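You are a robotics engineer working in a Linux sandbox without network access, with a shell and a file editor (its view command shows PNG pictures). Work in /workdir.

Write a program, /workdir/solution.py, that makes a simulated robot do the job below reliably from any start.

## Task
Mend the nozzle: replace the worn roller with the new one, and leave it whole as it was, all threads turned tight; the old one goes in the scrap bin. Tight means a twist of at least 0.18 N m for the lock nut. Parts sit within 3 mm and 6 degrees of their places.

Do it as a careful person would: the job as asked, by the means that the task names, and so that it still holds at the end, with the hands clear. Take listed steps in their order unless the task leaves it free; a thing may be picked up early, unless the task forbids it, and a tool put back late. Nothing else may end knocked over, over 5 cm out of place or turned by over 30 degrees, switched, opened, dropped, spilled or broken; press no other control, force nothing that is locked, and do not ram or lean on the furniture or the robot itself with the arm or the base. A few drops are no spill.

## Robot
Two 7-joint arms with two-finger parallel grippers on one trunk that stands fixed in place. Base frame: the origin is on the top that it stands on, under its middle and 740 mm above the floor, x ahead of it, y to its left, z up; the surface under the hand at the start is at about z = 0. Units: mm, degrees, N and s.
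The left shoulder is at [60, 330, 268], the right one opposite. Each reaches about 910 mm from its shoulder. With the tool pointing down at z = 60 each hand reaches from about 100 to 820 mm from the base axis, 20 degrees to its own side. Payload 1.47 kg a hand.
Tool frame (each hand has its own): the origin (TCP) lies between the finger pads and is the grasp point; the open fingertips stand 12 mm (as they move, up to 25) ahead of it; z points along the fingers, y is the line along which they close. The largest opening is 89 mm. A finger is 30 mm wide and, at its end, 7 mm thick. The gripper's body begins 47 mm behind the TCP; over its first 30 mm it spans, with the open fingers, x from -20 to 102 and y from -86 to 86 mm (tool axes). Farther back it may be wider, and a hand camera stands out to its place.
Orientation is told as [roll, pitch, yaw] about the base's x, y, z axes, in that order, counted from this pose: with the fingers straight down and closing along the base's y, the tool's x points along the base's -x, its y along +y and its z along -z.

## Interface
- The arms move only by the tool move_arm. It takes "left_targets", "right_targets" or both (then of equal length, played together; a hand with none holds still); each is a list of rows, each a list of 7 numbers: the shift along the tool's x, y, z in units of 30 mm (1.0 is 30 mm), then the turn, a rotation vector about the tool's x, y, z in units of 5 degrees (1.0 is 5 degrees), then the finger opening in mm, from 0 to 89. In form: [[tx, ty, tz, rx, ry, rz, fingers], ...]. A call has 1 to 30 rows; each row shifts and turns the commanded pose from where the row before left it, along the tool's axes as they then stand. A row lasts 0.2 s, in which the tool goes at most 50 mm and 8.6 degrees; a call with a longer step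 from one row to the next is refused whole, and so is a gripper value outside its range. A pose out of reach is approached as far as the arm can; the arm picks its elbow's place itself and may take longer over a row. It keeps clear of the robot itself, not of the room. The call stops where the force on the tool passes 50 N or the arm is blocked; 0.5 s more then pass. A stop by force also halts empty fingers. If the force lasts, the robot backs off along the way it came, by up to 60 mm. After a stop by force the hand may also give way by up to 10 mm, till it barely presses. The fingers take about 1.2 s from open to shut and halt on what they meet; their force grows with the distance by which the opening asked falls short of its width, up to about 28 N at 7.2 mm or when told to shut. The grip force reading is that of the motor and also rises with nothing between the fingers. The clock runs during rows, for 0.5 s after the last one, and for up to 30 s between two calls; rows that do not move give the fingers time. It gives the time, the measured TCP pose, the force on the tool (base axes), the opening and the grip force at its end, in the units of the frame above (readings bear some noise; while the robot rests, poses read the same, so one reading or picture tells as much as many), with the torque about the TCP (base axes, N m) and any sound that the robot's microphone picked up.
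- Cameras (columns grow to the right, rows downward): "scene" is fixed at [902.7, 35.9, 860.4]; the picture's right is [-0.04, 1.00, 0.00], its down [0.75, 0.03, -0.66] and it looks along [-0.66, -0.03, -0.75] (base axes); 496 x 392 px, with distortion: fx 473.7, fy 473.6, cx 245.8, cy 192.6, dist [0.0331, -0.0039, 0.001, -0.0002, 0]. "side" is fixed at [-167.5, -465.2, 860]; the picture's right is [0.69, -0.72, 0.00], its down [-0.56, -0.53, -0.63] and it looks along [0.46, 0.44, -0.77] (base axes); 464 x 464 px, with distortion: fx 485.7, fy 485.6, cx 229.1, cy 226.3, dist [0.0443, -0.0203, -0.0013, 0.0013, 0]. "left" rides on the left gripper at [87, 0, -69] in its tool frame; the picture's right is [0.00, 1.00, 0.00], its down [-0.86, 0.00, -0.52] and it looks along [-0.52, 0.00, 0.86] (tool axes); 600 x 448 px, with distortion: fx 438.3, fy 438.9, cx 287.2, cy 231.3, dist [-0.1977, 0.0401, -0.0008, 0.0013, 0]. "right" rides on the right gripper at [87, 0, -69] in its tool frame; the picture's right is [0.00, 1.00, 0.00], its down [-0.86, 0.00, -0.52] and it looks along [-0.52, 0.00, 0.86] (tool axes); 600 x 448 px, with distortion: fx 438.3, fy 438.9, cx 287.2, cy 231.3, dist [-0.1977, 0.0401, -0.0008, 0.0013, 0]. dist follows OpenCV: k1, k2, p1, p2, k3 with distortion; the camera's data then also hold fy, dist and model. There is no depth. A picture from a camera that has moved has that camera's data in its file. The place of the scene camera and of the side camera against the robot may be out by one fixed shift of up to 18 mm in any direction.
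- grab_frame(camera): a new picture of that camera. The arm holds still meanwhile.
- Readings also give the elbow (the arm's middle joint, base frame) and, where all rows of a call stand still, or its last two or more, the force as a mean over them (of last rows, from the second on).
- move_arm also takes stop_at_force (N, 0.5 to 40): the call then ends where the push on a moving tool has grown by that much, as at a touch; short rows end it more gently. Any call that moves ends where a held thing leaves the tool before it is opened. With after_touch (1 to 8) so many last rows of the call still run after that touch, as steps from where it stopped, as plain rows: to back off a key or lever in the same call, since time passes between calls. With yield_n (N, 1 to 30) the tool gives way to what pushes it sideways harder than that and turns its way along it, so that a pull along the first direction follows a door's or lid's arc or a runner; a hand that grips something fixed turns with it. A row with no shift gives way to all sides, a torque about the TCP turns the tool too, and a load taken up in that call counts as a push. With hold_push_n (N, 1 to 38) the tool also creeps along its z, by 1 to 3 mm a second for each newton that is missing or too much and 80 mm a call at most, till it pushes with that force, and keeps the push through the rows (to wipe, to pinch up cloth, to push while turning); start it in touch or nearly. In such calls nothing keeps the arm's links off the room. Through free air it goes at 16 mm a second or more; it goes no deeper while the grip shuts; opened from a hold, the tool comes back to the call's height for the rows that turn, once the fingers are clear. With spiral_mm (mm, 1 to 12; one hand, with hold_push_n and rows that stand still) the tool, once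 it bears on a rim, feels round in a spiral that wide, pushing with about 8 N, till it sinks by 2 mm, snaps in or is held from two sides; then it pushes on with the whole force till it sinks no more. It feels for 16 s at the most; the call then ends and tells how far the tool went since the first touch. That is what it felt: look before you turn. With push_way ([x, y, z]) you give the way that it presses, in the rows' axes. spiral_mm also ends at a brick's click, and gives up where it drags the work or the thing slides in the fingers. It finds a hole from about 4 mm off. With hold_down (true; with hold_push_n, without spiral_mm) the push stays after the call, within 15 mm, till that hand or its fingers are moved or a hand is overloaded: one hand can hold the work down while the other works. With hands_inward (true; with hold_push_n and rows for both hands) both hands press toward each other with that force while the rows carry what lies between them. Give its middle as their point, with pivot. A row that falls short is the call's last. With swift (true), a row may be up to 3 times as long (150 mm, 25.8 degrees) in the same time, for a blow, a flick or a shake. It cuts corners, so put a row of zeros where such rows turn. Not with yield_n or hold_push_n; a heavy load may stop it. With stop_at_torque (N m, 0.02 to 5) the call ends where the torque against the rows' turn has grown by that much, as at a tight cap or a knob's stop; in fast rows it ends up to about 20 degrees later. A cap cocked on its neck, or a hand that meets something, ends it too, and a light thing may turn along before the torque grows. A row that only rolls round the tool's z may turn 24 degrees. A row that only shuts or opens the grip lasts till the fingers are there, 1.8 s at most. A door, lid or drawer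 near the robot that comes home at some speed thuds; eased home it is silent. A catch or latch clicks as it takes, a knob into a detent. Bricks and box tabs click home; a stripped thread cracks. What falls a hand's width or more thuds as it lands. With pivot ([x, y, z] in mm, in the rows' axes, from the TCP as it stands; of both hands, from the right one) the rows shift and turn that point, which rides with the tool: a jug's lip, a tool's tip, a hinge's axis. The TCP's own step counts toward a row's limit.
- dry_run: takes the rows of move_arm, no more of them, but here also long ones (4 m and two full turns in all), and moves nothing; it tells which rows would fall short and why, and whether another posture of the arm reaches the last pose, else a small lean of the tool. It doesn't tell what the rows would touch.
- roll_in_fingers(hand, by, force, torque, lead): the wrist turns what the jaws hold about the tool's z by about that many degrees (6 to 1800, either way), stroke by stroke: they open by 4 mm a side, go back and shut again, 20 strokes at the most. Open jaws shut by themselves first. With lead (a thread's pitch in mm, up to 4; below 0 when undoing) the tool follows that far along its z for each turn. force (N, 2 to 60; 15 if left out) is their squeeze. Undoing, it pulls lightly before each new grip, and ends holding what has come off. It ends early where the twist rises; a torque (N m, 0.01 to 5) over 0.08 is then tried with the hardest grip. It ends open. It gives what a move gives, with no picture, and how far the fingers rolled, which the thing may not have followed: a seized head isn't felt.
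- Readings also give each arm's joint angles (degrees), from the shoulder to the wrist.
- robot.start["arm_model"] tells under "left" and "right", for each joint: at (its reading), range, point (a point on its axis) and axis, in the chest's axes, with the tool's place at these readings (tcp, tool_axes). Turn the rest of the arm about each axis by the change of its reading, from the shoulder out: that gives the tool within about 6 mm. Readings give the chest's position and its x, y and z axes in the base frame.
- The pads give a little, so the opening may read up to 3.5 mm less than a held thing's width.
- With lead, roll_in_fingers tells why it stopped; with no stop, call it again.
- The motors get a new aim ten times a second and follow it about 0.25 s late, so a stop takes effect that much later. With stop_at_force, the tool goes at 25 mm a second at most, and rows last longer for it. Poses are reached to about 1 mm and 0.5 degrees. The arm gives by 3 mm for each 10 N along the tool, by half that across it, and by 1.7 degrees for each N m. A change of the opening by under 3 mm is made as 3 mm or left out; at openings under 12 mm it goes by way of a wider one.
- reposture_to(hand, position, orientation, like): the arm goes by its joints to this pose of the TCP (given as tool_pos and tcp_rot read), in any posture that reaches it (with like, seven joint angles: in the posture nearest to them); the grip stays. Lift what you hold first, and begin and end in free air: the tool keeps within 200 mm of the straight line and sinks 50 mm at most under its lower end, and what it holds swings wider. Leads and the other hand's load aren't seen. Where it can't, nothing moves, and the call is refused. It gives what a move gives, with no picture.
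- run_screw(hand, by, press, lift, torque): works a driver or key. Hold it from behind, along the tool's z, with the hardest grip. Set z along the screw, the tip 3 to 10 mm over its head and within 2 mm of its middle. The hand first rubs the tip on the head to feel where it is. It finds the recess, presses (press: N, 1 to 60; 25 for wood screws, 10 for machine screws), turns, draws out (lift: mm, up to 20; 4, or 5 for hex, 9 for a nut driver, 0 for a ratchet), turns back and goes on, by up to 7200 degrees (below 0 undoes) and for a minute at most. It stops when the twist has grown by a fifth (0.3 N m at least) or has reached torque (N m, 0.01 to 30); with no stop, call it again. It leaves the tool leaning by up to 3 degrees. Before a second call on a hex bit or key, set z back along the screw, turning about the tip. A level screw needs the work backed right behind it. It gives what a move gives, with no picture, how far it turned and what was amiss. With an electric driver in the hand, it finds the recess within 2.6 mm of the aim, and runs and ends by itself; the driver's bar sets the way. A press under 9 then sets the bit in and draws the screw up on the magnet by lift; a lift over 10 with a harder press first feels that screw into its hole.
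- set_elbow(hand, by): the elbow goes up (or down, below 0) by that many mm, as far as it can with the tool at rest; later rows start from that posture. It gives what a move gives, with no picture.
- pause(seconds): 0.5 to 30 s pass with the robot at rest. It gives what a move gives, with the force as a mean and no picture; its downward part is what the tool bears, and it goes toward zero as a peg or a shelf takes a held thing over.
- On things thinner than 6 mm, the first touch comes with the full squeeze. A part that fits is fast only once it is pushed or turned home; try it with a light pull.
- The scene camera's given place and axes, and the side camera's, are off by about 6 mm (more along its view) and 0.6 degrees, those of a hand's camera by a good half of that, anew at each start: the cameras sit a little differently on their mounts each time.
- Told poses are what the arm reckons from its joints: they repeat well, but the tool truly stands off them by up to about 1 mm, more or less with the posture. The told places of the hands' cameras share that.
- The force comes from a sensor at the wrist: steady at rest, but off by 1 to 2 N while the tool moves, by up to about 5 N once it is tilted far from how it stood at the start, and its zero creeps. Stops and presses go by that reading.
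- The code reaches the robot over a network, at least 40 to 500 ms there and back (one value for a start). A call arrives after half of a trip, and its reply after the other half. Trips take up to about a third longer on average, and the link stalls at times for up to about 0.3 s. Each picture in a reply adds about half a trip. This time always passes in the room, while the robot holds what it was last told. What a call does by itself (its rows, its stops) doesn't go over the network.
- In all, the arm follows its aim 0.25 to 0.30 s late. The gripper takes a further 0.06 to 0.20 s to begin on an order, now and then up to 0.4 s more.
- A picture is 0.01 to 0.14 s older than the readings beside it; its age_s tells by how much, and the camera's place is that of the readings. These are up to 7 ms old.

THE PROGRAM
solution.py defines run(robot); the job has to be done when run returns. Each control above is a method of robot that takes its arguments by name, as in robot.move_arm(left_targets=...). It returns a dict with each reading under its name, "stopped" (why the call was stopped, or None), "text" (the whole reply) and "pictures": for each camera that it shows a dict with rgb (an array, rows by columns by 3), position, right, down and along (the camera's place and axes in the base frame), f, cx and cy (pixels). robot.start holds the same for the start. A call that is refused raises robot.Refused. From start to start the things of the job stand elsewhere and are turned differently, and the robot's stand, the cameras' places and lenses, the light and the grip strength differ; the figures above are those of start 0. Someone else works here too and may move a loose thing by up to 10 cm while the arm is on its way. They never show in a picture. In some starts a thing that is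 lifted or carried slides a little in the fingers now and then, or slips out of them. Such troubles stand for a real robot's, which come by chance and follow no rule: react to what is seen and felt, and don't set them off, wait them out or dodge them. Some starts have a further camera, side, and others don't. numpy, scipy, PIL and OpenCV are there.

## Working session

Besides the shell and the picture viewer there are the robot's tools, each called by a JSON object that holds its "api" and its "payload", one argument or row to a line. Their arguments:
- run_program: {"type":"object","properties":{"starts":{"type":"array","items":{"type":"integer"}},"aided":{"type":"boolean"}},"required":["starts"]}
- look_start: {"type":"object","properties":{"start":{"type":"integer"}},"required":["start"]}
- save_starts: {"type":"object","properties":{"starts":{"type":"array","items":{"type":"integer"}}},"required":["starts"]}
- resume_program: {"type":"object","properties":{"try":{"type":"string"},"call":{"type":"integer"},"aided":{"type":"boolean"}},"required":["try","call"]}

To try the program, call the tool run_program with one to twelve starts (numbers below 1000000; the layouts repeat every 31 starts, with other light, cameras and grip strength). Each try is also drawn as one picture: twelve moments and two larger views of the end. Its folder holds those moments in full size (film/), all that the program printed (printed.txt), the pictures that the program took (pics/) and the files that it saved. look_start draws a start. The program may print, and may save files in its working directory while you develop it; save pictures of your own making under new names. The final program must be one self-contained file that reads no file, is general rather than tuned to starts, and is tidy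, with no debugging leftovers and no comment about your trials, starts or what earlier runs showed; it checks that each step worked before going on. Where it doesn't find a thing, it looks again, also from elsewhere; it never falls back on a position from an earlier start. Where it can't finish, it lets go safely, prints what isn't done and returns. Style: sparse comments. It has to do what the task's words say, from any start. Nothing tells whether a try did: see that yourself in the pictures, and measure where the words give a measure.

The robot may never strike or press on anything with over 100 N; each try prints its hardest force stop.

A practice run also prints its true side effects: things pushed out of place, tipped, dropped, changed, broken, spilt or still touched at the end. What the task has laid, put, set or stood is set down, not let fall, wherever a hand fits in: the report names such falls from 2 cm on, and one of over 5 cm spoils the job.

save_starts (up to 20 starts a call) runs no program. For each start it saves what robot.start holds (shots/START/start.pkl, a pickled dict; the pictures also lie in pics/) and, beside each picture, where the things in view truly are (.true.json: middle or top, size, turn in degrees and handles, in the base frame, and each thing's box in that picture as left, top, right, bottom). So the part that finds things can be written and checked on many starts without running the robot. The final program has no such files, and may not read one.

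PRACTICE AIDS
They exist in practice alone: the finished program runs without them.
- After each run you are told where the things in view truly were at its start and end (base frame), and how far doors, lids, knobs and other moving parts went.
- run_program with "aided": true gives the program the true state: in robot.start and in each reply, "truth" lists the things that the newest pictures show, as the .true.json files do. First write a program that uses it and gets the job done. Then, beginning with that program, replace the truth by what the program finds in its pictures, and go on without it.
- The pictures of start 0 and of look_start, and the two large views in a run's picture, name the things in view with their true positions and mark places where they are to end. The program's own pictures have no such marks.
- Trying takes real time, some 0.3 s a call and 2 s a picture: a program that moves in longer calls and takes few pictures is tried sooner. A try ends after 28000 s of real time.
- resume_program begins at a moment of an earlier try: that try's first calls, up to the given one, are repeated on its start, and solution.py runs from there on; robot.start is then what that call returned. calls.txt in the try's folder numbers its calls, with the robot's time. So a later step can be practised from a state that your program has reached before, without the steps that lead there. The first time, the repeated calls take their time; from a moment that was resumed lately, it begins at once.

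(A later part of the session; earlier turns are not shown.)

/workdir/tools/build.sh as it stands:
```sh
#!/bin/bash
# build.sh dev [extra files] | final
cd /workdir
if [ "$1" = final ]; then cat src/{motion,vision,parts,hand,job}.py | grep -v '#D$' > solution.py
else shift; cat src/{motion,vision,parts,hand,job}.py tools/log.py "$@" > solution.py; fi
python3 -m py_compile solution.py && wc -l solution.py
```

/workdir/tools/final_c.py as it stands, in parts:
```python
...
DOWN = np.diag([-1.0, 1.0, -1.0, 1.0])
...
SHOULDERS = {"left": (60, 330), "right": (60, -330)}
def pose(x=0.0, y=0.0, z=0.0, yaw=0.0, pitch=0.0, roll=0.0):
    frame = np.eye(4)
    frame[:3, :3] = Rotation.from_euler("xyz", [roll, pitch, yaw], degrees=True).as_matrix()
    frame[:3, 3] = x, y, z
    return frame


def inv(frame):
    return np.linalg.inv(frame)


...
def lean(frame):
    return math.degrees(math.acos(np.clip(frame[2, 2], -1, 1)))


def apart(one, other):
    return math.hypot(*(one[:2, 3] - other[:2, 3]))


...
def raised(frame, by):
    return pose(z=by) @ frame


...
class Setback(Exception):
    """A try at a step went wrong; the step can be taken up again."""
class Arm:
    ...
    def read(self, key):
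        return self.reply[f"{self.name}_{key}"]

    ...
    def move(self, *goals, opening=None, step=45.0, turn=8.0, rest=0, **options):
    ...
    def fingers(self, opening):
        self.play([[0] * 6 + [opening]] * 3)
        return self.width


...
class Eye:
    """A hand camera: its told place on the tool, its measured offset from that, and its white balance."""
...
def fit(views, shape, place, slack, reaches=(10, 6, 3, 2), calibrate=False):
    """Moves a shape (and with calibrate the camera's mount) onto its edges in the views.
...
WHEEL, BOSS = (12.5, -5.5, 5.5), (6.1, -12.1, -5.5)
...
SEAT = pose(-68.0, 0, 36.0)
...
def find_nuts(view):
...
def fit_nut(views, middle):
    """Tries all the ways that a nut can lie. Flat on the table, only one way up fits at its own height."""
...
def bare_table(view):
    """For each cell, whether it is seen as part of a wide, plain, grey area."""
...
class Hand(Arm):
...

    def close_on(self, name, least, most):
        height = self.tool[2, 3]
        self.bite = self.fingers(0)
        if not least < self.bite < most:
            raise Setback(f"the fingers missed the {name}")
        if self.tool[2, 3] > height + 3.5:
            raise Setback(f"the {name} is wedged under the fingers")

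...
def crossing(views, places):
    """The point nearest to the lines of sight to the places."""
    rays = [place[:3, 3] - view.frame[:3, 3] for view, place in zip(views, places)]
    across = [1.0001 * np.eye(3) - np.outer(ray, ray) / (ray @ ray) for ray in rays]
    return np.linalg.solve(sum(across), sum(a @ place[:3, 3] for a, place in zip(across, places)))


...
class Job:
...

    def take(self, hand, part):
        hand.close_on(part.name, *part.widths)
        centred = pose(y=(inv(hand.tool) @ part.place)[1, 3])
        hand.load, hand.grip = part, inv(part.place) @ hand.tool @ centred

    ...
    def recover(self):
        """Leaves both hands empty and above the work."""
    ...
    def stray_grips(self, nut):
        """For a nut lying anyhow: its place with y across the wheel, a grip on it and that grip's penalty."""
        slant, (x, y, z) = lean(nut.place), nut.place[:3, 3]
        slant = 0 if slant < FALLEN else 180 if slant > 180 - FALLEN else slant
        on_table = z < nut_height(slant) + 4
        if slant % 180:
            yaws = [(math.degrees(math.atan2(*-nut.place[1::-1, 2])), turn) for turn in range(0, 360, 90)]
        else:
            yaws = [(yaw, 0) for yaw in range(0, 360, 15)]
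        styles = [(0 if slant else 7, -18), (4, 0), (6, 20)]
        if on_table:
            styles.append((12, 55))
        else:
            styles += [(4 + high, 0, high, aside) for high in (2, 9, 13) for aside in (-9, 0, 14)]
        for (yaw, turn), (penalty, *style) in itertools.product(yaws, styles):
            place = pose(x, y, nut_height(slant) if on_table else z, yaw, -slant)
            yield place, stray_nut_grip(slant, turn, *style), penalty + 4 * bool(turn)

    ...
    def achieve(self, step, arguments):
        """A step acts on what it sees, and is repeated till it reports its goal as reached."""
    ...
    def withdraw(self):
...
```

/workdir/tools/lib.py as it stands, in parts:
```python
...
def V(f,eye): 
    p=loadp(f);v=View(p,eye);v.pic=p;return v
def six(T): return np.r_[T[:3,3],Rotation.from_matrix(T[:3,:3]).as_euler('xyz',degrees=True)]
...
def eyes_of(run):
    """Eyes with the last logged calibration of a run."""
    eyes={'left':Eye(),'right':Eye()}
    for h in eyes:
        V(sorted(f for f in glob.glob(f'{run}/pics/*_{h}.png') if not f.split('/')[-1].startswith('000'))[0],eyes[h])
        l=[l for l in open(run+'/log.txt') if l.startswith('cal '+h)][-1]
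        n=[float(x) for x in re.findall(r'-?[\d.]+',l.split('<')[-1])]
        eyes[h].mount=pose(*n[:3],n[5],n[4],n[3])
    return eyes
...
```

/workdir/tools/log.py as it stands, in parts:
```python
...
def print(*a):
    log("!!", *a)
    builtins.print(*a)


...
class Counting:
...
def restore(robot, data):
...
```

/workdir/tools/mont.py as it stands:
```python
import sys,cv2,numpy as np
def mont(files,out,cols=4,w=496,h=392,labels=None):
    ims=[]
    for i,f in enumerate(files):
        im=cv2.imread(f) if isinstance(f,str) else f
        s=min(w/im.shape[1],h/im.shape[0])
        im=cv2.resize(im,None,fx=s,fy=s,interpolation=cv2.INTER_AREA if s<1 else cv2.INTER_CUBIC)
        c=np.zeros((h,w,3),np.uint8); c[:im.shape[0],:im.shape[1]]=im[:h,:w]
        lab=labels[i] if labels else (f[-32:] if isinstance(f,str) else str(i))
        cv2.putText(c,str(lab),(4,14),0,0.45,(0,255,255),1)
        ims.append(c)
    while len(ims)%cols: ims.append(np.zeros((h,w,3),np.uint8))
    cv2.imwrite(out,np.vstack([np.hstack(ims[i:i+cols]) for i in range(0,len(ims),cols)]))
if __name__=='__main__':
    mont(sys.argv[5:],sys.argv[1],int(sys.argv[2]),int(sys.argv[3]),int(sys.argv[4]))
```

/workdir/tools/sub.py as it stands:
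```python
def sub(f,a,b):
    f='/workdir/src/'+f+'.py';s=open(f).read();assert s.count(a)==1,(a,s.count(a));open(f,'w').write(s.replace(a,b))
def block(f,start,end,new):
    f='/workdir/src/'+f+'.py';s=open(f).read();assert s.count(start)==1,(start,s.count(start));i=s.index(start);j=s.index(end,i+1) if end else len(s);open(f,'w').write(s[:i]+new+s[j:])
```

View /workdir/runs/049_start116/film.png

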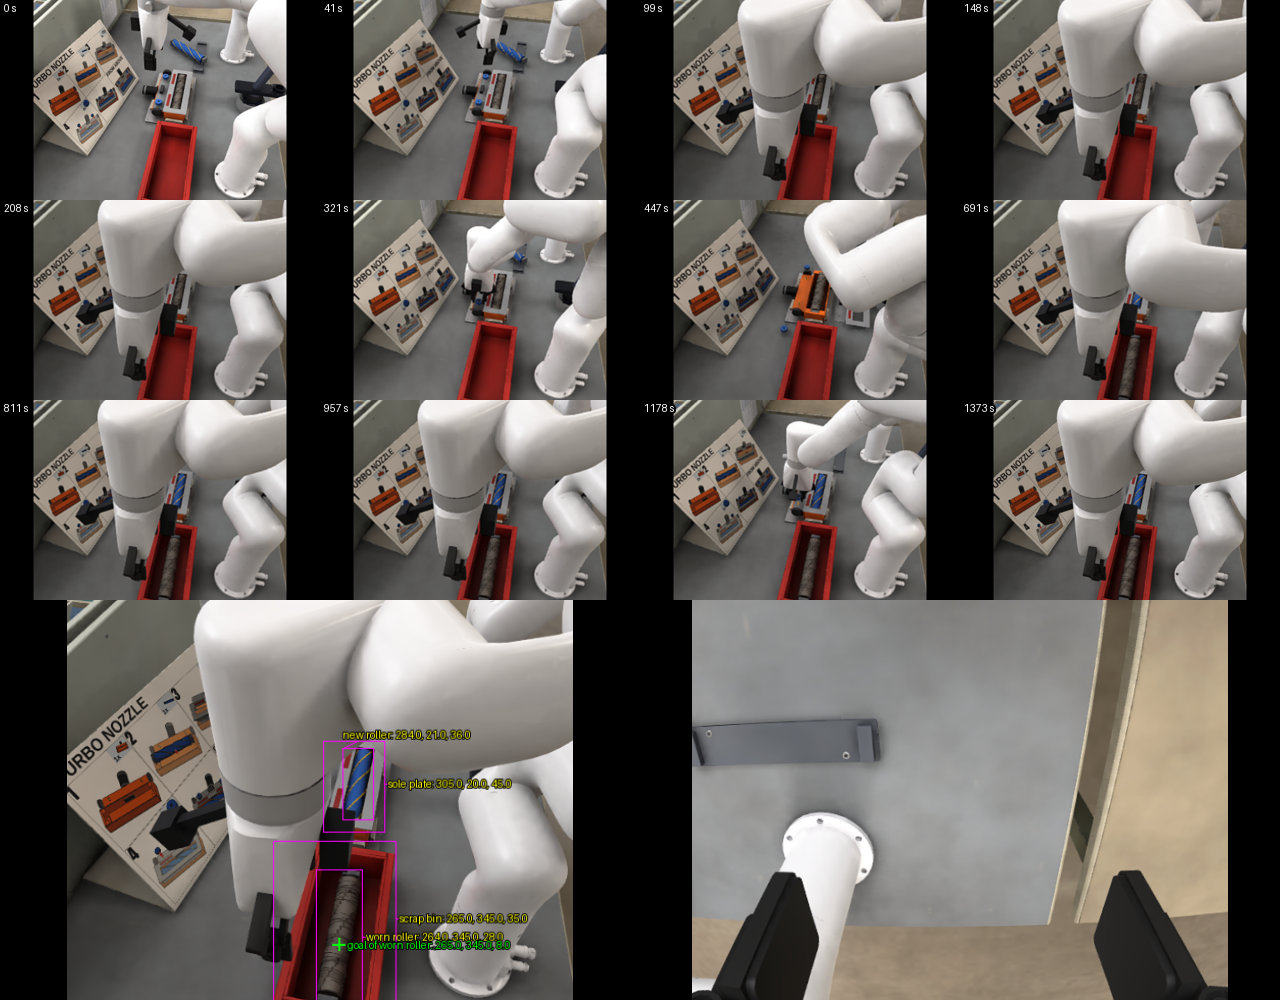

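```bash
cd /workdir && python3 - <<'E'
import cv2,numpy as np
fs=['366_right','368_right','373_right','388_right','390_right','406_right','408_right','412_right','425_right','427_right','431_right','445_right','447_right','451_right','465_right','470_right']
ims=[]
for f in fs:
    im=cv2.resize(cv2.imread(f'runs/049_start116/pics/{f}.png'),None,fx=.6,fy=.6,interpolation=cv2.INTER_AREA)
    cv2.putText(im,f,(5,20),0,.6,(0,255,0),2); ims.append(im)
cv2.imwrite('view/n116.png',np.vstack([np.hstack(ims[i:i+4]) for i in range(0,16,4)]))
E
awk 'NR>=335 && NR<=440 {printf "%s:%s:%s ",$1,$2,substr($4,1,4)}' runs/049_start116/calls.txt
```

```text
335:730.2:move 336:731.6:move 337:734.9:move 338:737.0:move 339:737.3:grab 340:740.0:move 341:740.3:grab 342:742.8:set_ 343:746.1:move 344:747.9:set_ 345:753.1:move 346:754.8:move 347:755.1:grab 348:760.9:move 349:762.9:move 350:768.5:move 351:770.1:move 352:773.1:move 353:778.3:move 354:780.1:set_ 355:784.0:move 356:784.2:grab 357:787.6:move 358:787.9:grab 359:792.3:move 360:795.4:move 361:796.4:move 362:796.7:grab 363:803.2:move 364:805.3:move 365:810.9:move 366:813.6:move 367:819.2:move 368:822.7:move 369:824.5:move 370:830.3:move 371:831.9:move 372:836.5:move 373:839.2:move 374:839.6:grab 375:842.2:move 376:842.5:grab 377:845.8:move 378:851.2:move 379:852.2:move 380:852.5:grab 381:858.4:move 382:860.6:move 383:866.2:move 384:867.6:move 385:870.6:move 386:873.2:move 387:874.2:move 388:880.9:move 389:882.6:move 390:884.0:move 391:885.4:move 392:888.0:move 393:888.3:grab 394:891.0:move 395:891.3:grab 396:894.6:move 397:898.3:move 398:899.5:move 399:899.8:grab 400:905.5:move 401:907.6:move 402:913.9:move 403:915.3:move 404:916.3:move 405:918.9:move 406:920.0:move 407:926.7:move 408:928.4:move 409:929.7:move 410:931.0:move 411:933.6:move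 412:933.9:grab 413:936.5:move 414:936.8:grab 415:939.8:move 416:940.8:move 417:941.1:grab 418:946.9:move 419:948.8:move 420:952.8:move 421:956.6:move 422:956.9:grab 423:958.1:move 424:962.8:move 425:964.4:move 426:965.7:move 427:966.7:move 428:967.9:move 429:968.1:grab 430:973.9:move 431:975.9:move 432:978.3:move 433:981.9:move 434:983.1:move 435:985.1:move 436:988.0:move 437:991.3:move 438:992.5:move 439:994.3:move 440:995.7:move 
```

View /workdir/view/n116.png

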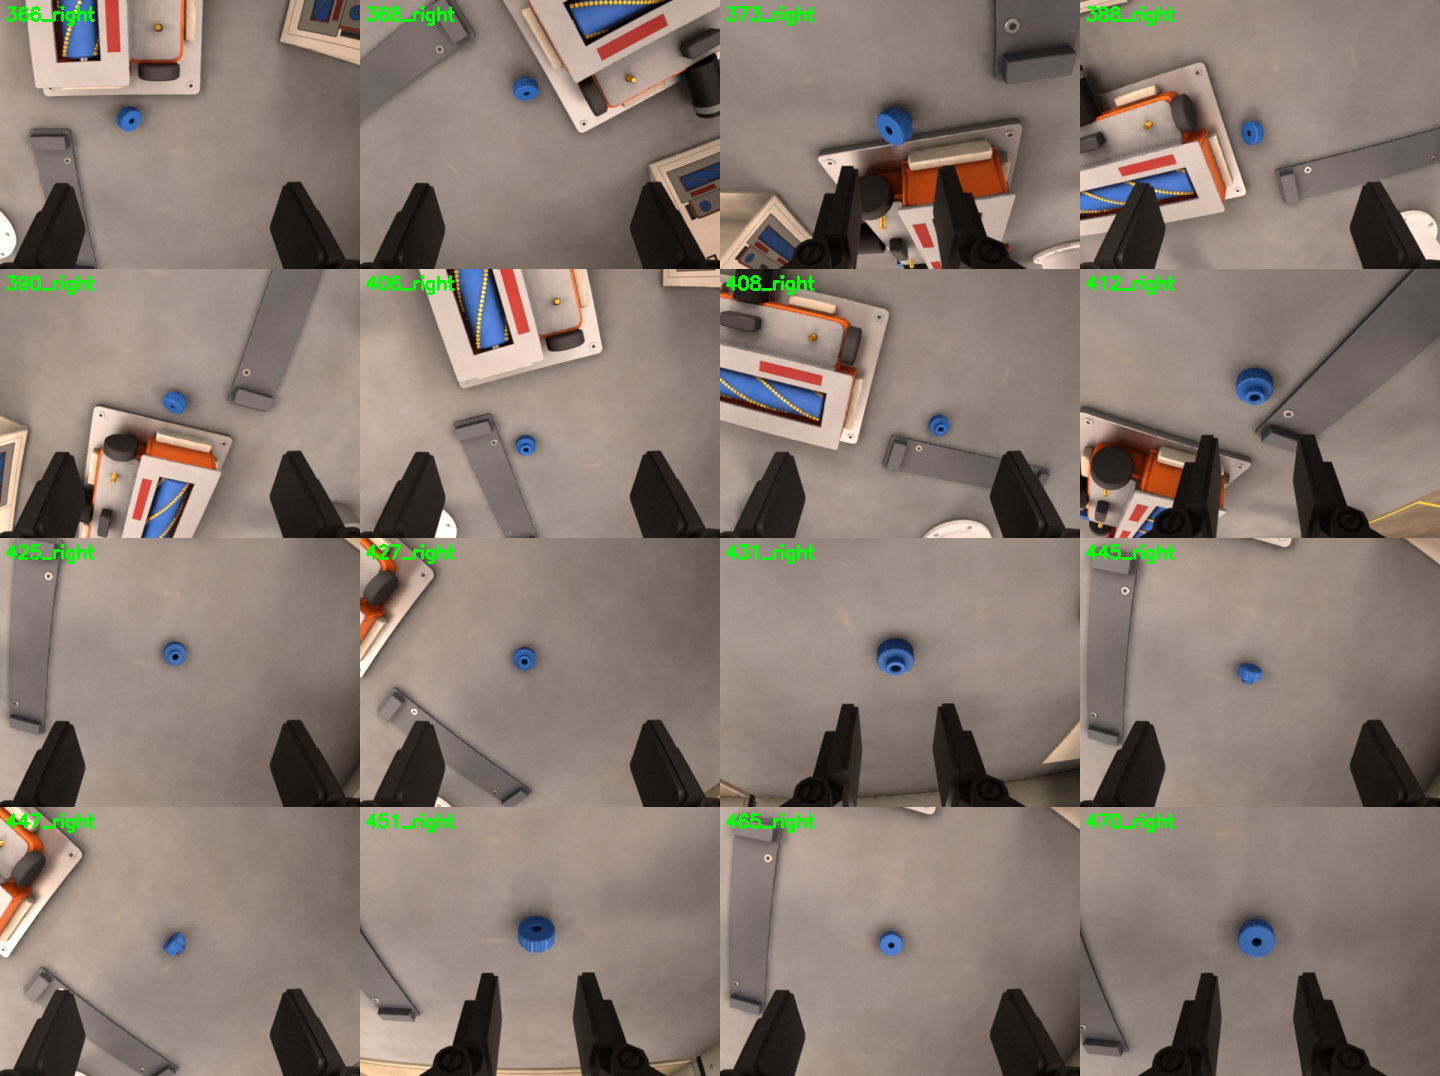

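```bash
cd /workdir && cat tools/mkres.py; cat /tmp/body.py; awk '$4 ~ /grab/ {printf "%s ",$1}' runs/049_start116/calls.txt
```

```text
import sys
run, call, body = sys.argv[1], sys.argv[2], open(sys.argv[3]).read()
data = open(f'/workdir/runs/{run}/state_{call}.pkl','rb').read()
open('/tmp/extra.py','w').write(f"\n\nSTATE = {data!r}\n" + body)
def run(robot):
    robot = Counting(robot)
    builtins.print("start", robot.start["text"][:500])
    job = restore(robot, STATE)
    hand = job.hands["right"]
    hand.opening = 36
    def show(tag):
        builtins.print(tag, hand.reply["stopped"], hand.read("tool_pos"), hand.force, hand.width, hand.read("grasp_force"))
    hand.fingers(0); show("closed")
    hand.reply = robot.pause(seconds=3); show("paused")
    robot.grab_frame(camera="right")
    hand.move(raised(hand.aim, 78), step=5, stop_at_force=3.5); show("lifted")
    robot.grab_frame(camera="right")
4 8 10 12 14 16 18 20 22 24 27 29 31 33 35 37 39 41 43 45 107 111 114 116 118 183 185 187 189 191 202 204 206 208 210 212 214 216 218 224 226 233 235 237 239 242 244 246 250 256 273 275 277 279 282 284 287 292 302 304 308 310 313 319 321 325 339 341 347 356 358 362 374 376 380 393 395 399 412 414 417 422 429 510 512 515 517 520 525 534 602 604 
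```

```bash
cd /workdir && cat > solution.py <<'E'
def run(robot):
    print(robot.start["text"][:900])
    robot.grab_frame(camera="right")
    robot.grab_frame(camera="scene")
E
```

```text
(no output)
```

{"api": "resume_program", "payload": {
  "try": "049_start116",
  "call": 364
}}

```text
start 116: the program ran to its end; ended at 806 s after 2 calls; force stops 2, the hardest at 76 N; side effects: tn lock1 is still touched; picture: runs/050_start116/film.png
truly, at the start (base frame, mm): new roller middle [284.0, -301.0, 23.0], turned 142.0 degrees; sole plate middle [306.0, 20.0, 45.0], turned -90.0 degrees; lock nut middle [352.0, 96.0, 46.0], turned -90.0 degrees; lock nut middle [352.0, -56.0, 46.0], turned -90.0 degrees; worn roller middle [284.0, 20.0, 36.0], turned -90.0 degrees; scrap bin top [265.0, 345.0, 8.0], turned -90.0 degrees; turbo nozzle middle [339.0, 20.0, 31.0], turned -90.0 degrees; scrap bin middle [265.0, 345.0, 35.0], turned -90.0 degrees; leaflet middle [606.0, 123.0, 133.0], turned -100.0 degrees
truly, at the end (base frame, mm): new roller middle [284.0, 19.0, 36.0], turned -90.0 degrees; sole plate middle [305.0, 18.0, 45.0], turned -90.0 degrees; lock nut middle [385.0, 204.0, 9.0], turned -61.0 degrees; lock nut middle [276.0, -220.0, 9.0], turned 114.0 degrees; worn roller middle [264.0, 345.0, 28.0], turned 90.0 degrees; scrap bin top [265.0, 345.0, 8.0], turned -90.0 degrees; turbo nozzle middle [338.0, 19.0, 31.0], turned -90.0 degrees; scrap bin middle [265.0, 345.0, 35.0], turned -90.0 degrees
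t: 805.3
left_tool_pos: [300.1, 494.9, 349.1]
left_tcp_rot: [0.3, -0.1, 179.9]
left_ft_force: [0.1, 0.0, -0.3]
left_mean force: [0.15, -0.16, -0.34]
left_torque: [0.0, 0.01, 0.01]
left_grip_width: 88.8
left_grasp_force: 0.1
left_joint angles: [-27.1, -36.2, -5.2, 128.9, -2.9, 87.5, -31.2]
left_elbow: [-59.1, 274.9, 535.1]
right_tool_pos: [278.3, -224.2, 29.5]
right_tcp_rot: [0.2, -18.0, 119.7]
right_ft_force: [0.0, -0.2, 0.6]
right_mean force: [-0.01, -0.17, 0.57]
right_torque: [0.04, 0.03, -0.02]
right_grip_width: 25.6
right_grasp_force: 28.0
right_joint angles: [-9.1, -13.7, 28.2, 168.6, 44.0, 35.9, 39.7]
right_elbow: [40.0, -301.9, 564.1]
right joints allow a turn about the tool's z of: [140.0, -220.0]
chest position: [-0.0, -0.0, 268.0]
chest axes: [[1.0, 0.0, 0.0], [0.0, 1.0, 0.0], [0.0, 0.0, 1.0]]
stops so far: 2, the hardest at 76 N
```

```bash
cd /workdir && cp tools/final_c.py solution.py
```

```text
(no output)
```

```bash
cd /workdir && python3 - <<'E'
import cv2,numpy as np
fs=['054_right','056_right','134_right','139_right','355_right','357_right','360_right','366_right']
ims=[]
for f in fs:
    im=cv2.resize(cv2.imread(f'runs/049_start116/pics/{f}.png'),None,fx=.6,fy=.6,interpolation=cv2.INTER_AREA)
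    cv2.putText(im,f,(5,20),0,.6,(0,255,0),2); ims.append(im)
cv2.imwrite('view/n116.png',np.vstack([np.hstack(ims[i:i+4]) for i in range(0,8,4)]))
L=[l.split() for l in open('runs/049_start116/calls.txt')]
print(' '.join(f"{b[0]}:{float(b[1])-float(a[1]):.1f}{'' if b[3]=='move_arm' else b[3][0]}" for a,b in zip(L[44:375],L[45:376])))
E
```

```text
46:5.3 47:1.8 48:2.5 49:3.4 50:1.2 51:1.8 52:2.3 53:3.7 54:1.3 55:2.0 56:2.4 57:3.4 58:1.2 59:1.9 60:2.6 61:3.4 62:1.2 63:1.9 64:2.5 65:3.4 66:1.3 67:1.8 68:2.4 69:3.4 70:1.3 71:2.0 72:2.6 73:3.4 74:1.2 75:2.0 76:2.5 77:3.5 78:1.3 79:2.2 80:2.5 81:3.5 82:1.3 83:2.0 84:2.5 85:3.4 86:1.3 87:1.8 88:2.4 89:3.5 90:1.2 91:2.0 92:2.6 93:3.6 94:1.2 95:2.0 96:2.4 97:2.4 98:2.1 99:2.6 100:1.0 101:7.0 102:2.1 103:1.5 104:1.3 105:2.0s 106:1.7 107:0.4g 108:3.2 109:4.4r 110:4.6 111:0.3g 112:5.0 113:3.3 114:0.4g 115:2.6 116:0.4g 117:3.1 118:0.3g 119:5.3 120:2.1 121:2.4 122:3.9 123:1.3 124:2.0 125:2.4 126:3.4 127:1.2 128:2.1 129:2.4 130:3.5 131:1.2 132:1.9 133:2.4 134:3.5 135:1.2 136:1.8 137:2.4 138:3.8 139:1.2 140:2.1 141:2.4 142:3.6 143:1.2 144:1.8 145:2.4 146:3.5 147:1.2 148:2.1 149:2.4 150:3.4 151:1.2 152:1.8 153:2.4 154:3.5 155:1.2 156:1.8 157:2.4 158:3.7 159:1.2 160:1.8 161:2.4 162:3.5 163:1.2 164:2.0 165:2.4 166:3.4 167:1.2 168:1.8 169:2.4 170:3.5 171:1.2 172:1.7 173:2.5 174:2.4 175:2.0 176:2.4 177:1.0 178:6.9 179:1.7 180:1.4 181:1.4 182:1.7 183:0.3g 184:3.2 185:0.3g 186:3.8 187:0.2g 188:3.4 189:0.3g 190:2.8 191:0.3g 192:5.7 193:1.8 194:2.6 195:2.0 196:1.0 197:6.6 198:1.7 199:1.4 200:1.4 201:2.9 202:0.3g 203:5.4 204:0.3g 205:6.9 206:0.3g 207:4.3 208:0.3g 209:4.4 210:0.3g 211:2.8 212:0.3g 213:3.5 214:0.3g 215:3.5 216:0.2g 217:3.2 218:0.2g 219:4.8 220:1.8 221:1.9 222:1.8 223:3.6 224:0.3g 225:6.1 226:0.3g 227:1.2 228:6.5 229:1.7 230:1.4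 231:1.1 232:1.9 233:0.3g 234:2.6 235:0.3g 236:1.8 237:0.3g 238:2.6 239:0.2g 240:2.3 241:2.6 242:0.4g 243:2.6 244:0.3g 245:2.8 246:0.3g 247:2.4s 248:2.7 249:1.2 250:0.3g 251:5.8 252:2.0 253:4.0 254:1.2 255:4.6 256:0.2g 257:1.2 258:4.0 259:1.4 260:1.8 261:1.7 262:1.6 263:1.6 264:1.7 265:2.4 266:1.6 267:2.0 268:1.4 269:1.0 270:4.5 271:1.8s 272:4.2 273:0.3g 274:3.4 275:0.4g 276:2.2 277:0.4g 278:5.4 279:0.3g 280:1.8s 281:2.4 282:0.3g 283:2.7 284:0.2g 285:3.9 286:1.0 287:0.3g 288:5.8 289:2.1 290:3.9 291:2.1 292:0.3g 293:1.1 294:4.4 295:1.3 296:1.1 297:2.3 298:1.6 299:1.4 300:1.2 301:1.7 302:0.4g 303:2.6 304:0.2g 305:4.3 306:1.9s 307:3.4 308:0.3g 309:3.3 310:0.3g 311:2.8 312:1.1 313:0.2g 314:5.8 315:2.0 316:1.8 317:4.6 318:1.8 319:0.3g 320:3.0 321:0.3g 322:5.7 323:4.0 324:1.0 325:0.2g 326:5.8 327:2.0 328:3.8 329:6.5 330:1.3 331:3.3 332:1.8 333:1.0 334:6.4 335:1.6 336:1.4 337:3.3 338:2.1 339:0.3g 340:2.7 341:0.3g 342:2.5s 343:3.3 344:1.8s 345:5.2 346:1.7 347:0.3g 348:5.8 349:2.0 350:5.6 351:1.6 352:3.0 353:5.2 354:1.8s 355:3.9 356:0.2g 357:3.4 358:0.3g 359:4.4 360:3.1 361:1.0 362:0.3g 363:6.5 364:2.1 365:5.6 366:2.7 367:5.6 368:3.5 369:1.8 370:5.8 371:1.6 372:4.6 373:2.7 374:0.4g 375:2.6 376:0.3g
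```

View /workdir/view/n116.png

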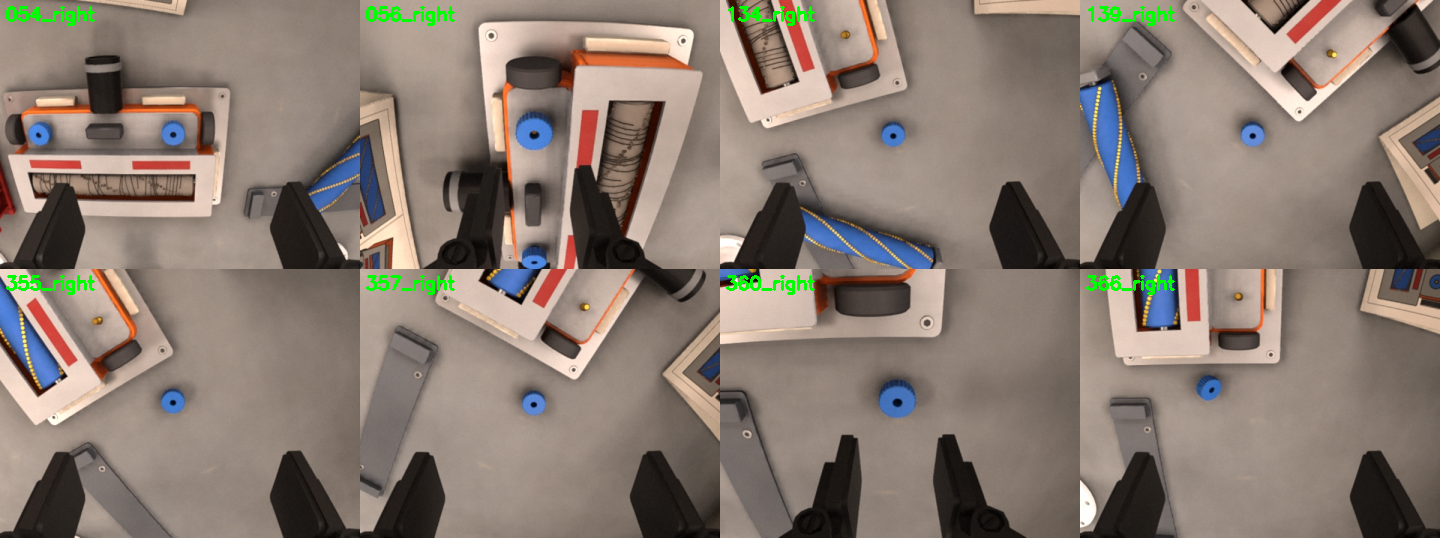

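```bash
cd /workdir && cat > /tmp/extra.py <<'E'


def run(robot):
    start = dict(robot.start)
    start["pictures"] = {n: robot.grab_frame(camera=n)["pictures"][n] for n in SHOULDERS}
    robot.start = start
    hand = Hand(robot, "right")
    def show(tag):
        builtins.print(tag, hand.reply["stopped"], hand.read("tool_pos"), hand.read("tcp_rot"), hand.force, hand.read("torque"), hand.width, hand.read("grasp_force"), hand.reply["text"].split("\n")[-1])
    show("start")
    hand.fingers(0); show("closed")
    robot.grab_frame(camera="right")
    hand.move(raised(hand.aim, 78), step=5, stop_at_force=3.5); show("lifted")
    robot.grab_frame(camera="right")
    hand.move(raised(hand.aim, 60), step=5, stop_at_force=3.5); show("lifted")
    robot.grab_frame(camera="right")
E
tools/build.sh dev /tmp/extra.py
```

```text
1593 solution.py
```

{"api": "resume_program", "payload": {
  "try": "049_start116",
  "call": 326
}}

```text
start 116: the program ran to its end; ended at 711 s after 8 calls; force stops 1, the hardest at 120 N; side effects: tn lock1 is still touched; picture: runs/051_start116/film.png
truly, at the start (base frame, mm): new roller middle [284.0, -301.0, 23.0], turned 142.0 degrees; sole plate middle [306.0, 20.0, 45.0], turned -90.0 degrees; lock nut middle [352.0, 96.0, 46.0], turned -90.0 degrees; lock nut middle [352.0, -56.0, 46.0], turned -90.0 degrees; worn roller middle [284.0, 20.0, 36.0], turned -90.0 degrees; scrap bin top [265.0, 345.0, 8.0], turned -90.0 degrees; turbo nozzle middle [339.0, 20.0, 31.0], turned -90.0 degrees; scrap bin middle [265.0, 345.0, 35.0], turned -90.0 degrees; leaflet middle [606.0, 123.0, 133.0], turned -100.0 degrees
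truly, at the end (base frame, mm): new roller middle [284.0, 19.0, 36.0], turned -90.0 degrees; sole plate middle [305.0, 18.0, 45.0], turned -90.0 degrees; lock nut middle [385.0, 204.0, 9.0], turned -61.0 degrees; lock nut middle [317.0, -146.0, 69.0], turned 74.0 degrees; worn roller middle [264.0, 345.0, 28.0], turned 90.0 degrees; scrap bin top [265.0, 345.0, 8.0], turned -90.0 degrees; turbo nozzle middle [338.0, 19.0, 31.0], turned -90.0 degrees; scrap bin middle [265.0, 345.0, 35.0], turned -90.0 degrees; leaflet middle [606.0, 123.0, 133.0], turned -100.0 degrees
start None [314.8, -158.4, 32.8] [-0.1, -17.8, 76.1] [ 0.  -0.3  0.1] [0.08, 0.02, -0.02] 36.0 0.0 chest axes: [[1.0, 0.0, 0.0], [0.0, 1.0, 0.0], [0.0, 0.0, 1.0]]
closed None [317.0, -158.3, 36.8] [-0.4, -18.0, 76.1] [-1.26 -1.    8.09] [0.08, -0.01, -0.02] 16.8 28.1 chest axes: [[1.0, 0.0, 0.0001], [0.0, 1.0, -0.0001], [-0.0001, 0.0001, 1.0]]
lifted stopped in row 2 (right hand): the force on the tool passed its limit at 120 N (the readings are from after the stop); the commanded pose is now the measured one [316.5, -160.3, 41.2] [0.1, -18.1, 75.9] [-6.7 -6.  17. ] [0.04, 0.26, 0.07] 12.0 27.5 stopped in row 2 (right hand): the force on the tool passed its limit at 120 N (the readings are from after the stop); the commanded pose is now the measured one
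lifted None [315.7, -158.9, 97.2] [-0.2, -18.2, 76.0] [-0.2 -0.1 -0.3] [0.05, -0.01, -0.03] 12.0 27.7 stops so far: 1, the hardest at 120 N
```

```bash
cd /workdir && cp tools/final_c.py solution.py; ls runs/051_start116/pics | tail -12
```

```text
376_left.json
376_left.png
377_right.json
377_right.png
379_right.json
379_right.png
381_right.json
381_right.png
383_right.json
383_right.png
```

```bash
cd /workdir && python3 - <<'E'
import cv2,numpy as np
fs=['373_right','377_right','379_right','381_right','383_right']
ims=[]
for f in fs:
    im=cv2.imread(f'runs/051_start116/pics/{f}.png')[130:430,150:450]
    im=cv2.resize(im,None,fx=1.05,fy=1.05)
    cv2.putText(im,f,(5,20),0,.6,(0,255,0),2); ims.append(im)
cv2.imwrite('view/n116.png',np.hstack(ims))
E
cat > /tmp/c.py <<'E'
exec(open('/workdir/tools/lib.py').read())
R='runs/049_start116/pics/'
eye=Eye(); V(R+'006_right.png',eye)
noz=pose(352,20)
vs=[V(R+f'{n:03d}_right.png',eye) for n in (34,37,39,42,44,46,49)]
n2,s=fit(vs,plate_shape,noz,(10,10,.01,.01,.01,2),(16,10,10,6),True);print('R',six(n2),s,six(eye.mount))
w=[V(R+f'{n:03d}_right.png',eye) for n in (366,368)]
pl=[min(find_nuts(v),key=lambda p:apart(p,pose(317,-150))) for v in w]
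nut,s2=fit_nut(w,crossing(w,pl)); print(six(nut),lean(nut),s2,nut[:3,2])
t=V(R+'373_right.png',eye).tool; print(six(t),'axis in tool',(inv(t)@nut)[:3,2])
E
python3 /tmp/c.py
```

```text
R [351.46  19.98  -0.     0.     0.    -0.03] 0.9885057471264368 [-3.27  1.19 -0.8  -0.35  0.41  0.18]
[ 316.9  -149.51   13.41   10.99   42.6     2.05] 43.73211621315303 0.993421052631579 [ 0.67 -0.17  0.72]
[ 309.37 -178.82   99.42 -179.96   17.87 -103.98] axis in tool [-0.22 -0.69 -0.69][ WARN:0@0.008] global loadsave.cpp:275 findDecoder imread_('runs/051_start116/pics/373_right.png'): can't open/read file: check file path/integrity
Traceback (most recent call last):
  File "<stdin>", line 5, in <module>
TypeError: 'NoneType' object is not subscriptable
```

View /workdir/view/n116.png

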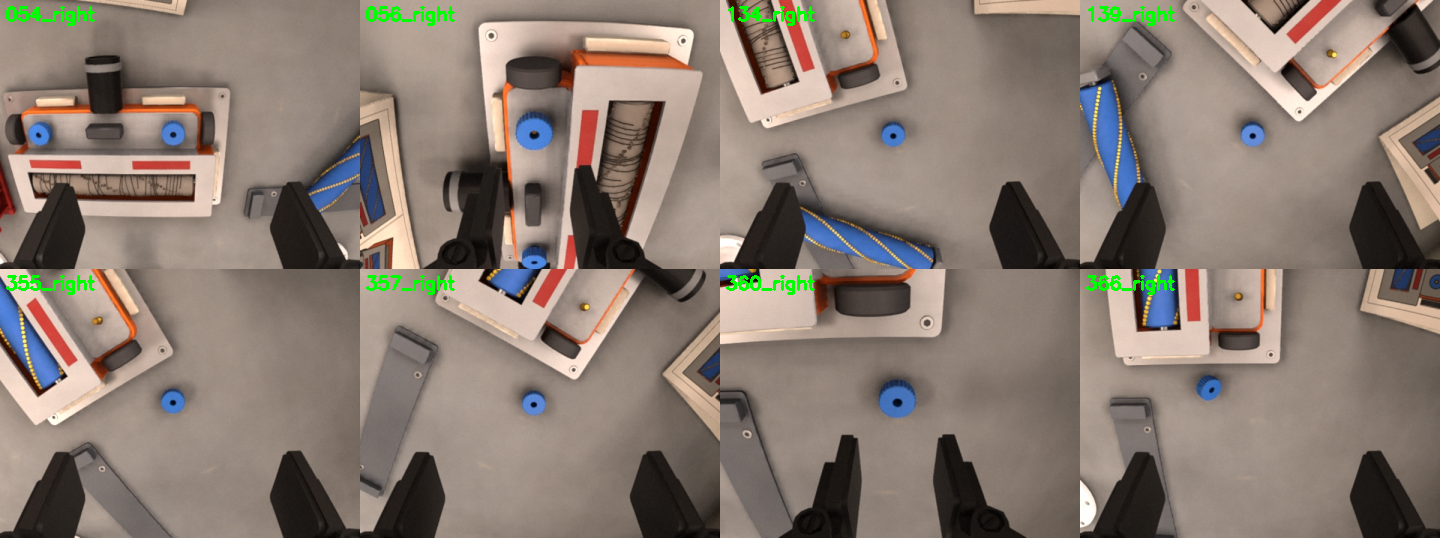

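```bash
cd /workdir && ls runs/051_start116/pics | grep png | tr '\n' ' '; python3 - <<'E'
import cv2,numpy as np,glob
ims=[]
for f in sorted(glob.glob('runs/051_start116/pics/3*_right.png')):
    im=cv2.imread(f)[130:430,150:450].copy()
    cv2.putText(im,f[-13:],(5,20),0,.6,(0,255,0),2); ims.append(im)
cv2.imwrite('view/n116.png',np.hstack(ims))
E
grep -h -A3 '^fetch' runs/0[34]*/log.txt | grep '^fetch' | wc -l
```

```text
376_left.png 377_right.png 379_right.png 381_right.png 383_right.png 149
```

View /workdir/view/n116.png

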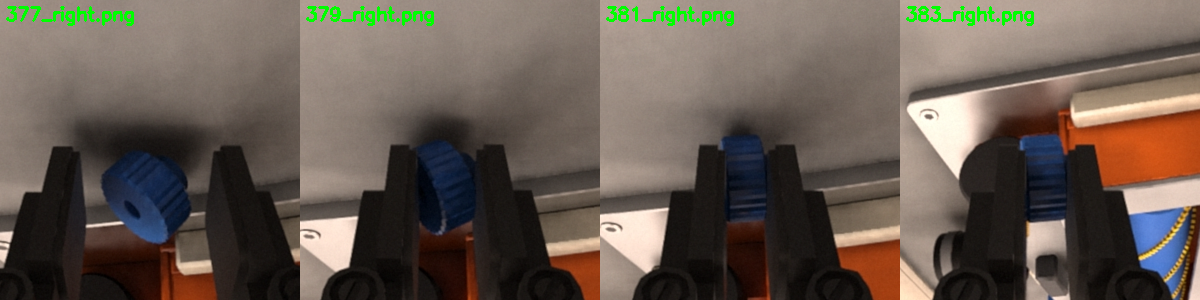

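```bash
cd /workdir && cat > /tmp/c.py <<'E'
exec(open('/workdir/tools/lib.py').read())
def P(l):
    n=[float(x) for x in re.findall(r'-?[\d.]+',l[l.index('<'):l.index('>')])]
    return pose(*n[:3],n[5],n[4],n[3])
import collections
tot=collections.Counter(); ws=[]
for f in sorted(glob.glob('runs/0[34]*/log.txt')):
    L=open(f).read().split('\n'); nut=None
    for i,l in enumerate(L):
        if l.startswith('loc lock nut'): nut=P(l)
        if l.startswith(('park lock nut','set ')):
            m=re.search(r' w([\d.]+)',l); ws.append(float(m.group(1)))
        if l.startswith('fetch') and nut is not None and '<' in l:
            tool=P(l)@DOWN; a=abs((inv(tool)@nut)[1,2])
            nxt=[x for x in L[i+1:i+9] if x.startswith(('!!','park'))][:1]
            out=nxt[0][:60] if nxt else ''
            s=lean(nut)
            tot[(int(s//30)*30,a>0.45,out.startswith('park'))]+=1
            if a>0.45: print(f[5:-8],'slant %.0f z %.0f'%(s,nut[2,3]),'%.2f'%a,out, re.findall(r' w[\d.]+',nxt[0]) if nxt else '')
for k in sorted(tot): print(k,tot[k])
print(np.unique(np.round(ws),return_counts=True))
E
python3 /tmp/c.py
```

```text
030_start0 slant 88 z 11 1.00 !! Setback: the lock nut has moved. []
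030_start13 slant 93 z 12 1.00 !! Setback: the lock nut has moved. []
030_start27 slant 91 z 51 1.00 !! Setback: the fingers missed the lock nut. []
030_start27 slant 33 z 50 0.55 !! Setback: the fingers can't get at the lock nut. []
030_start27 slant 38 z 50 0.62 !! Setback: the fingers can't get at the lock nut. []
030_start27 slant 40 z 50 0.64 !! Setback: the fingers missed the lock nut. []
030_start27 slant 44 z 50 0.70 !! Setback: the fingers can't get at the lock nut. []
030_start27 slant 47 z 50 0.73 !! Setback: the right hand was held up (out of reach). []
030_start27 slant 47 z 50 0.73 !! Setback: the fingers missed the lock nut. []
030_start5 slant 91 z 47 1.00 !! Setback: the lock nut has moved. []
030_start5 slant 89 z 52 1.00 park lock nut -0.22 [l t509 p 329.4 -156 28.6 F -0 -0 1 T 0. [' w17.9']
030_start8 slant 57 z 52 0.84 !! Setback: the fingers missed the lock nut. []
030_start8 slant 47 z 50 0.73 !! Setback: the fingers missed the lock nut. []
031_start0 slant 89 z 14 1.00 park lock nut 1.54 [r t648 p 421.7 -233.4 28.4 F -1 -0 1 T 0 [' w17.7']
031_start27 slant 43 z 51 0.69 !! Setback: the fingers missed the lock nut. []
031_start27 slant 45 z 50 0.71 !! Setback: the fingers can't get at the lock nut. []
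031_start27 slant 48 z 51 0.74 !! Setback: the fingers missed the lock nut. []
031_start27 slant 88 z 50 1.00 park lock nut -1.1 [l t988 p 311.2 -126.7 28.4 F -1 -0 1 T - [' w17.6']
031_start5 slant 44 z 49 0.69 !! Setback: the fingers can't get at the lock nut. []
031_start5 slant 43 z 50 0.69 !! Setback: the fingers can't get at the lock nut. []
031_start5 slant 91 z 50 1.00 !! Setback: the lock nut slipped out of the fingers. []
031_start5 slant 44 z 12 0.69 !! Setback: the fingers missed the lock nut. []
031_start8 slant 88 z 50 1.00 !! Setback: the lock nut slipped out of the fingers. []
045_start76 slant 46 z 13 0.72 !! Setback: the lock nut is caught. []
(0, np.False_, False) 27
(0, np.False_, True) 18
(30, np.False_, False) 3
(30, np.False_, True) 11
(30, np.True_, False) 15
(60, np.False_, False) 5
(60, np.False_, True) 7
(60, np.True_, False) 2
(60, np.True_, True) 3
(90, np.False_, False) 6
(90, np.False_, True) 19
(90, np.True_, False) 4
(120, np.False_, False) 6
(120, np.False_, True) 1
(150, np.False_, False) 8
(150, np.False_, True) 13
(180, np.False_, False) 1
(array([12., 18., 25., 26., 27.]), array([  1,   3, 227,  87,   2]))
```

```bash
cd /workdir && python3 - <<'E'
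exec(open('tools/sub.py').read())
sub('job',"""            yaws = [(math.degrees(math.atan2(*-nut.place[1::-1, 2])), turn) for turn in range(0, 360, 90)]
""","""            turns = range(0, 360, 90 if abs(slant - 90) < 20 else 180)  # by its faces only where it is on its rim
            yaws = [(math.degrees(math.atan2(*-nut.place[1::-1, 2])), turn) for turn in turns]
""")
sub('job',"""    def take(self, hand, part):
""","""    def take(self, hand, part):
        if part in self.nuts and abs(hand.tool[:3, 1] @ part.place[:3, 2]) < 0.5:
            hand.gauge(part.name, 2 * WHEEL[0])
""")
sub('hand',"""    def close_on(self, name, least, most):
""","""    def gauge(self, name, width):
        \"\"\"Closes only to just under that width: a nut that isn't square to the pads would tip and wedge under them.\"\"\"
        opening = self.opening
        if self.fingers(width - 3) < width - 1.5:
            log("gauged", self)  #D
            self.fingers(opening)
            raise Setback(f"the fingers missed the {name}")
        log("gauge", self)  #D

    def close_on(self, name, least, most):
""")
E
cat > /tmp/c.py <<'E'
exec(open('/workdir/tools/lib.py').read())
def log(*a): pass
R='runs/049_start116/pics/'
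eyes={'left':Eye(),'right':Eye()}
ov=[V(R+'006_right.png',eyes['right']),V(R+'011_left.png',eyes['left']),V(R+'013_left.png',eyes['left'])]
bare=np.any([bare_table(v) for v in ov],axis=0)
noz=pose(352,20)
for h,ns in (('left',(16,18,21,23,25,28,30)),('right',(34,37,39,42,44,46,49))):
    vs=[V(R+f'{n:03d}_{h}.png',eyes[h]) for n in ns]
    noz,s=fit(vs,plate_shape,noz,(10,10,.01,.01,.01,2),(16,10,10,6),True);print(h,six(noz),s)
    for v in vs: bare|=bare_table(v)
noz=pose(351,18.5)
parts=[noz,pose(317,-149.5,13),pose(385,204,12.1),noz@SEAT,pose(264,345,28),pose(265,345,0)]
pickle.dump(dict(nozzle=noz,bare=np.packbits(bare),blocked=[],leaflet=None,parts=[(p,None) for p in parts],eyes={n:(e.mount,e.gain) for n,e in eyes.items()}),open('runs/049_start116/state_326.pkl','wb'))
E
python3 /tmp/c.py; cat > /tmp/body.py <<'E'
def run(robot):
    robot = Counting(robot)
    job = restore(robot, STATE)
    hand = job.hands["right"]
    def show(tag):
        builtins.print(tag, hand.reply["stopped"], hand.read("tool_pos"), hand.force, hand.width, hand.read("grasp_force"), hand.reply["text"].split("\n")[-1][:50])
    show("start")
    try:
        hand.gauge("lock nut", 25)
    except Setback as e:
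        print(e)
    show("gauged")
    job.recover()
    builtins.print(job.achieve(job.put_on_nut, (job.nuts[0], -1)))
    job.withdraw()
E
python3 tools/mkres.py 049_start116 326 /tmp/body.py && tools/build.sh dev /tmp/extra.py
```

```text
left [351.53  19.95  -0.     0.    -0.    -0.15] 0.9711042311661506
right [351.46  19.98  -0.     0.    -0.    -0.04] 0.9885057471264368
1607 solution.py
```

{"api": "resume_program", "payload": {
  "try": "049_start116",
  "call": 326
}}

```text
start 116: the program ran to its end; ended at 980 s after 129 calls; force stops 0; side effects: none; picture: runs/052_start116/film.png
truly, at the start (base frame, mm): new roller middle [284.0, -301.0, 23.0], turned 142.0 degrees; sole plate middle [306.0, 20.0, 45.0], turned -90.0 degrees; lock nut middle [352.0, 96.0, 46.0], turned -90.0 degrees; lock nut middle [352.0, -56.0, 46.0], turned -90.0 degrees; worn roller middle [284.0, 20.0, 36.0], turned -90.0 degrees; scrap bin top [265.0, 345.0, 8.0], turned -90.0 degrees; turbo nozzle middle [339.0, 20.0, 31.0], turned -90.0 degrees; scrap bin middle [265.0, 345.0, 35.0], turned -90.0 degrees; leaflet middle [606.0, 123.0, 133.0], turned -100.0 degrees
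truly, at the end (base frame, mm): new roller middle [284.0, 20.0, 36.0], turned -91.0 degrees; sole plate middle [305.0, 20.0, 45.0], turned -91.0 degrees; lock nut middle [385.0, 204.0, 9.0], turned -61.0 degrees; lock nut middle [351.0, -57.0, 46.0], turned 154.0 degrees; worn roller middle [264.0, 345.0, 28.0], turned 90.0 degrees; scrap bin top [265.0, 345.0, 8.0], turned -90.0 degrees; scrap bin middle [265.0, 345.0, 35.0], turned -90.0 degrees
start None [314.8, -158.6, 32.9] [-0.05 -0.17  0.05] 36.0 0.0 chest axes: [[1.0, 0.0, 0.0], [0.0, 1.0, 0.0], [0.
the fingers missed the lock nut
gauged None [314.6, -158.8, 32.8] [-0.24  0.06  0.07] 36.4 0.1 chest axes: [[1.0, 0.0, 0.0], [0.0, 1.0, 0.0], [0.
True
```

```bash
cd /workdir && cp tools/final_c.py solution.py; cut -c1-180 runs/052_start116/log.txt
```

```text
gauged [r t706 p 314.5 -158.9 32.8 F -0 -0 3 T 0.04 0.01 -0.02 w22.4 STOP]
!! the fingers missed the lock nut
elbow [r t713 p 314.5 -159.1 124.9 F -0 0 -0 T 0.02 -0.03 -0.04 w36.4] (-91.8 -251.2 511.1) (-15.1 -41.8 44.8 164.4 58.4 52 88.7)
loc lock nut <317.4 -148.1 12 / 12.5 42.8 -0.1> 1
fetch 44.28 <320.2 -149 33.9 / 0 0 161.9> 30 -0.06
hover lock nut (0 -0.4 -0.1) 0.99
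pick lock nut [r t733 p 320.9 -148.9 33.9 F 0 0 -0 T 0 0 0 w29.6] 33.92
gauge [r t735 p 321 -148.9 34.1 F -0 -0 0 T 0.06 0.01 -0.01 w26.4]
park lock nut -0.47 [r t758 p 303.7 -167.2 29.3 F 0 0 0 T 0.05 0.08 -0.03 w26.0 STOP] <304 -156 12.1 / 0 0 -90> 43.9 (94 -33.9 -89.2 169.1 51.5 12.6 -136.5)
loc lock nut <303.3 -154.1 12 / 0 -0 0> 0.89
hover lock nut (0.2 -0.3 0.1) 1
pick lock nut [r t778 p 303.4 -149 32.9 F 0 0 0 T 0 0 0 w36.4] 32.01
gauge [r t780 p 303.5 -148.9 33 F -0 -0 0 T -0.02 -0.01 0 w25.6]
held lock nut <1.5 0.2 -1.3 / -0 -0.2 0> 0.79
stud (-0.2 0.2) 1
set -0.19 [r t792 p 351 -51.6 75.8 F -0 0 0 T 0.01 -0.01 0 w25.6 STOP]
hover lock nut (-0.1 0.2 -0) 1
twists 7 0.01 (-0.4 0.6 -0.3 -1.3 -0.3 -2.3)
twists 10 -0 (2.8 0.9 -0.3 2.9 2 1)
twists 11 0.05 (-5.6 -4.7 16.1 10.2 8.2 26.4)
loc lock nut <350.9 -57 48.5 / -1.9 -0.1 0.1> 0.87
seated 48.54 -0.3 1
```

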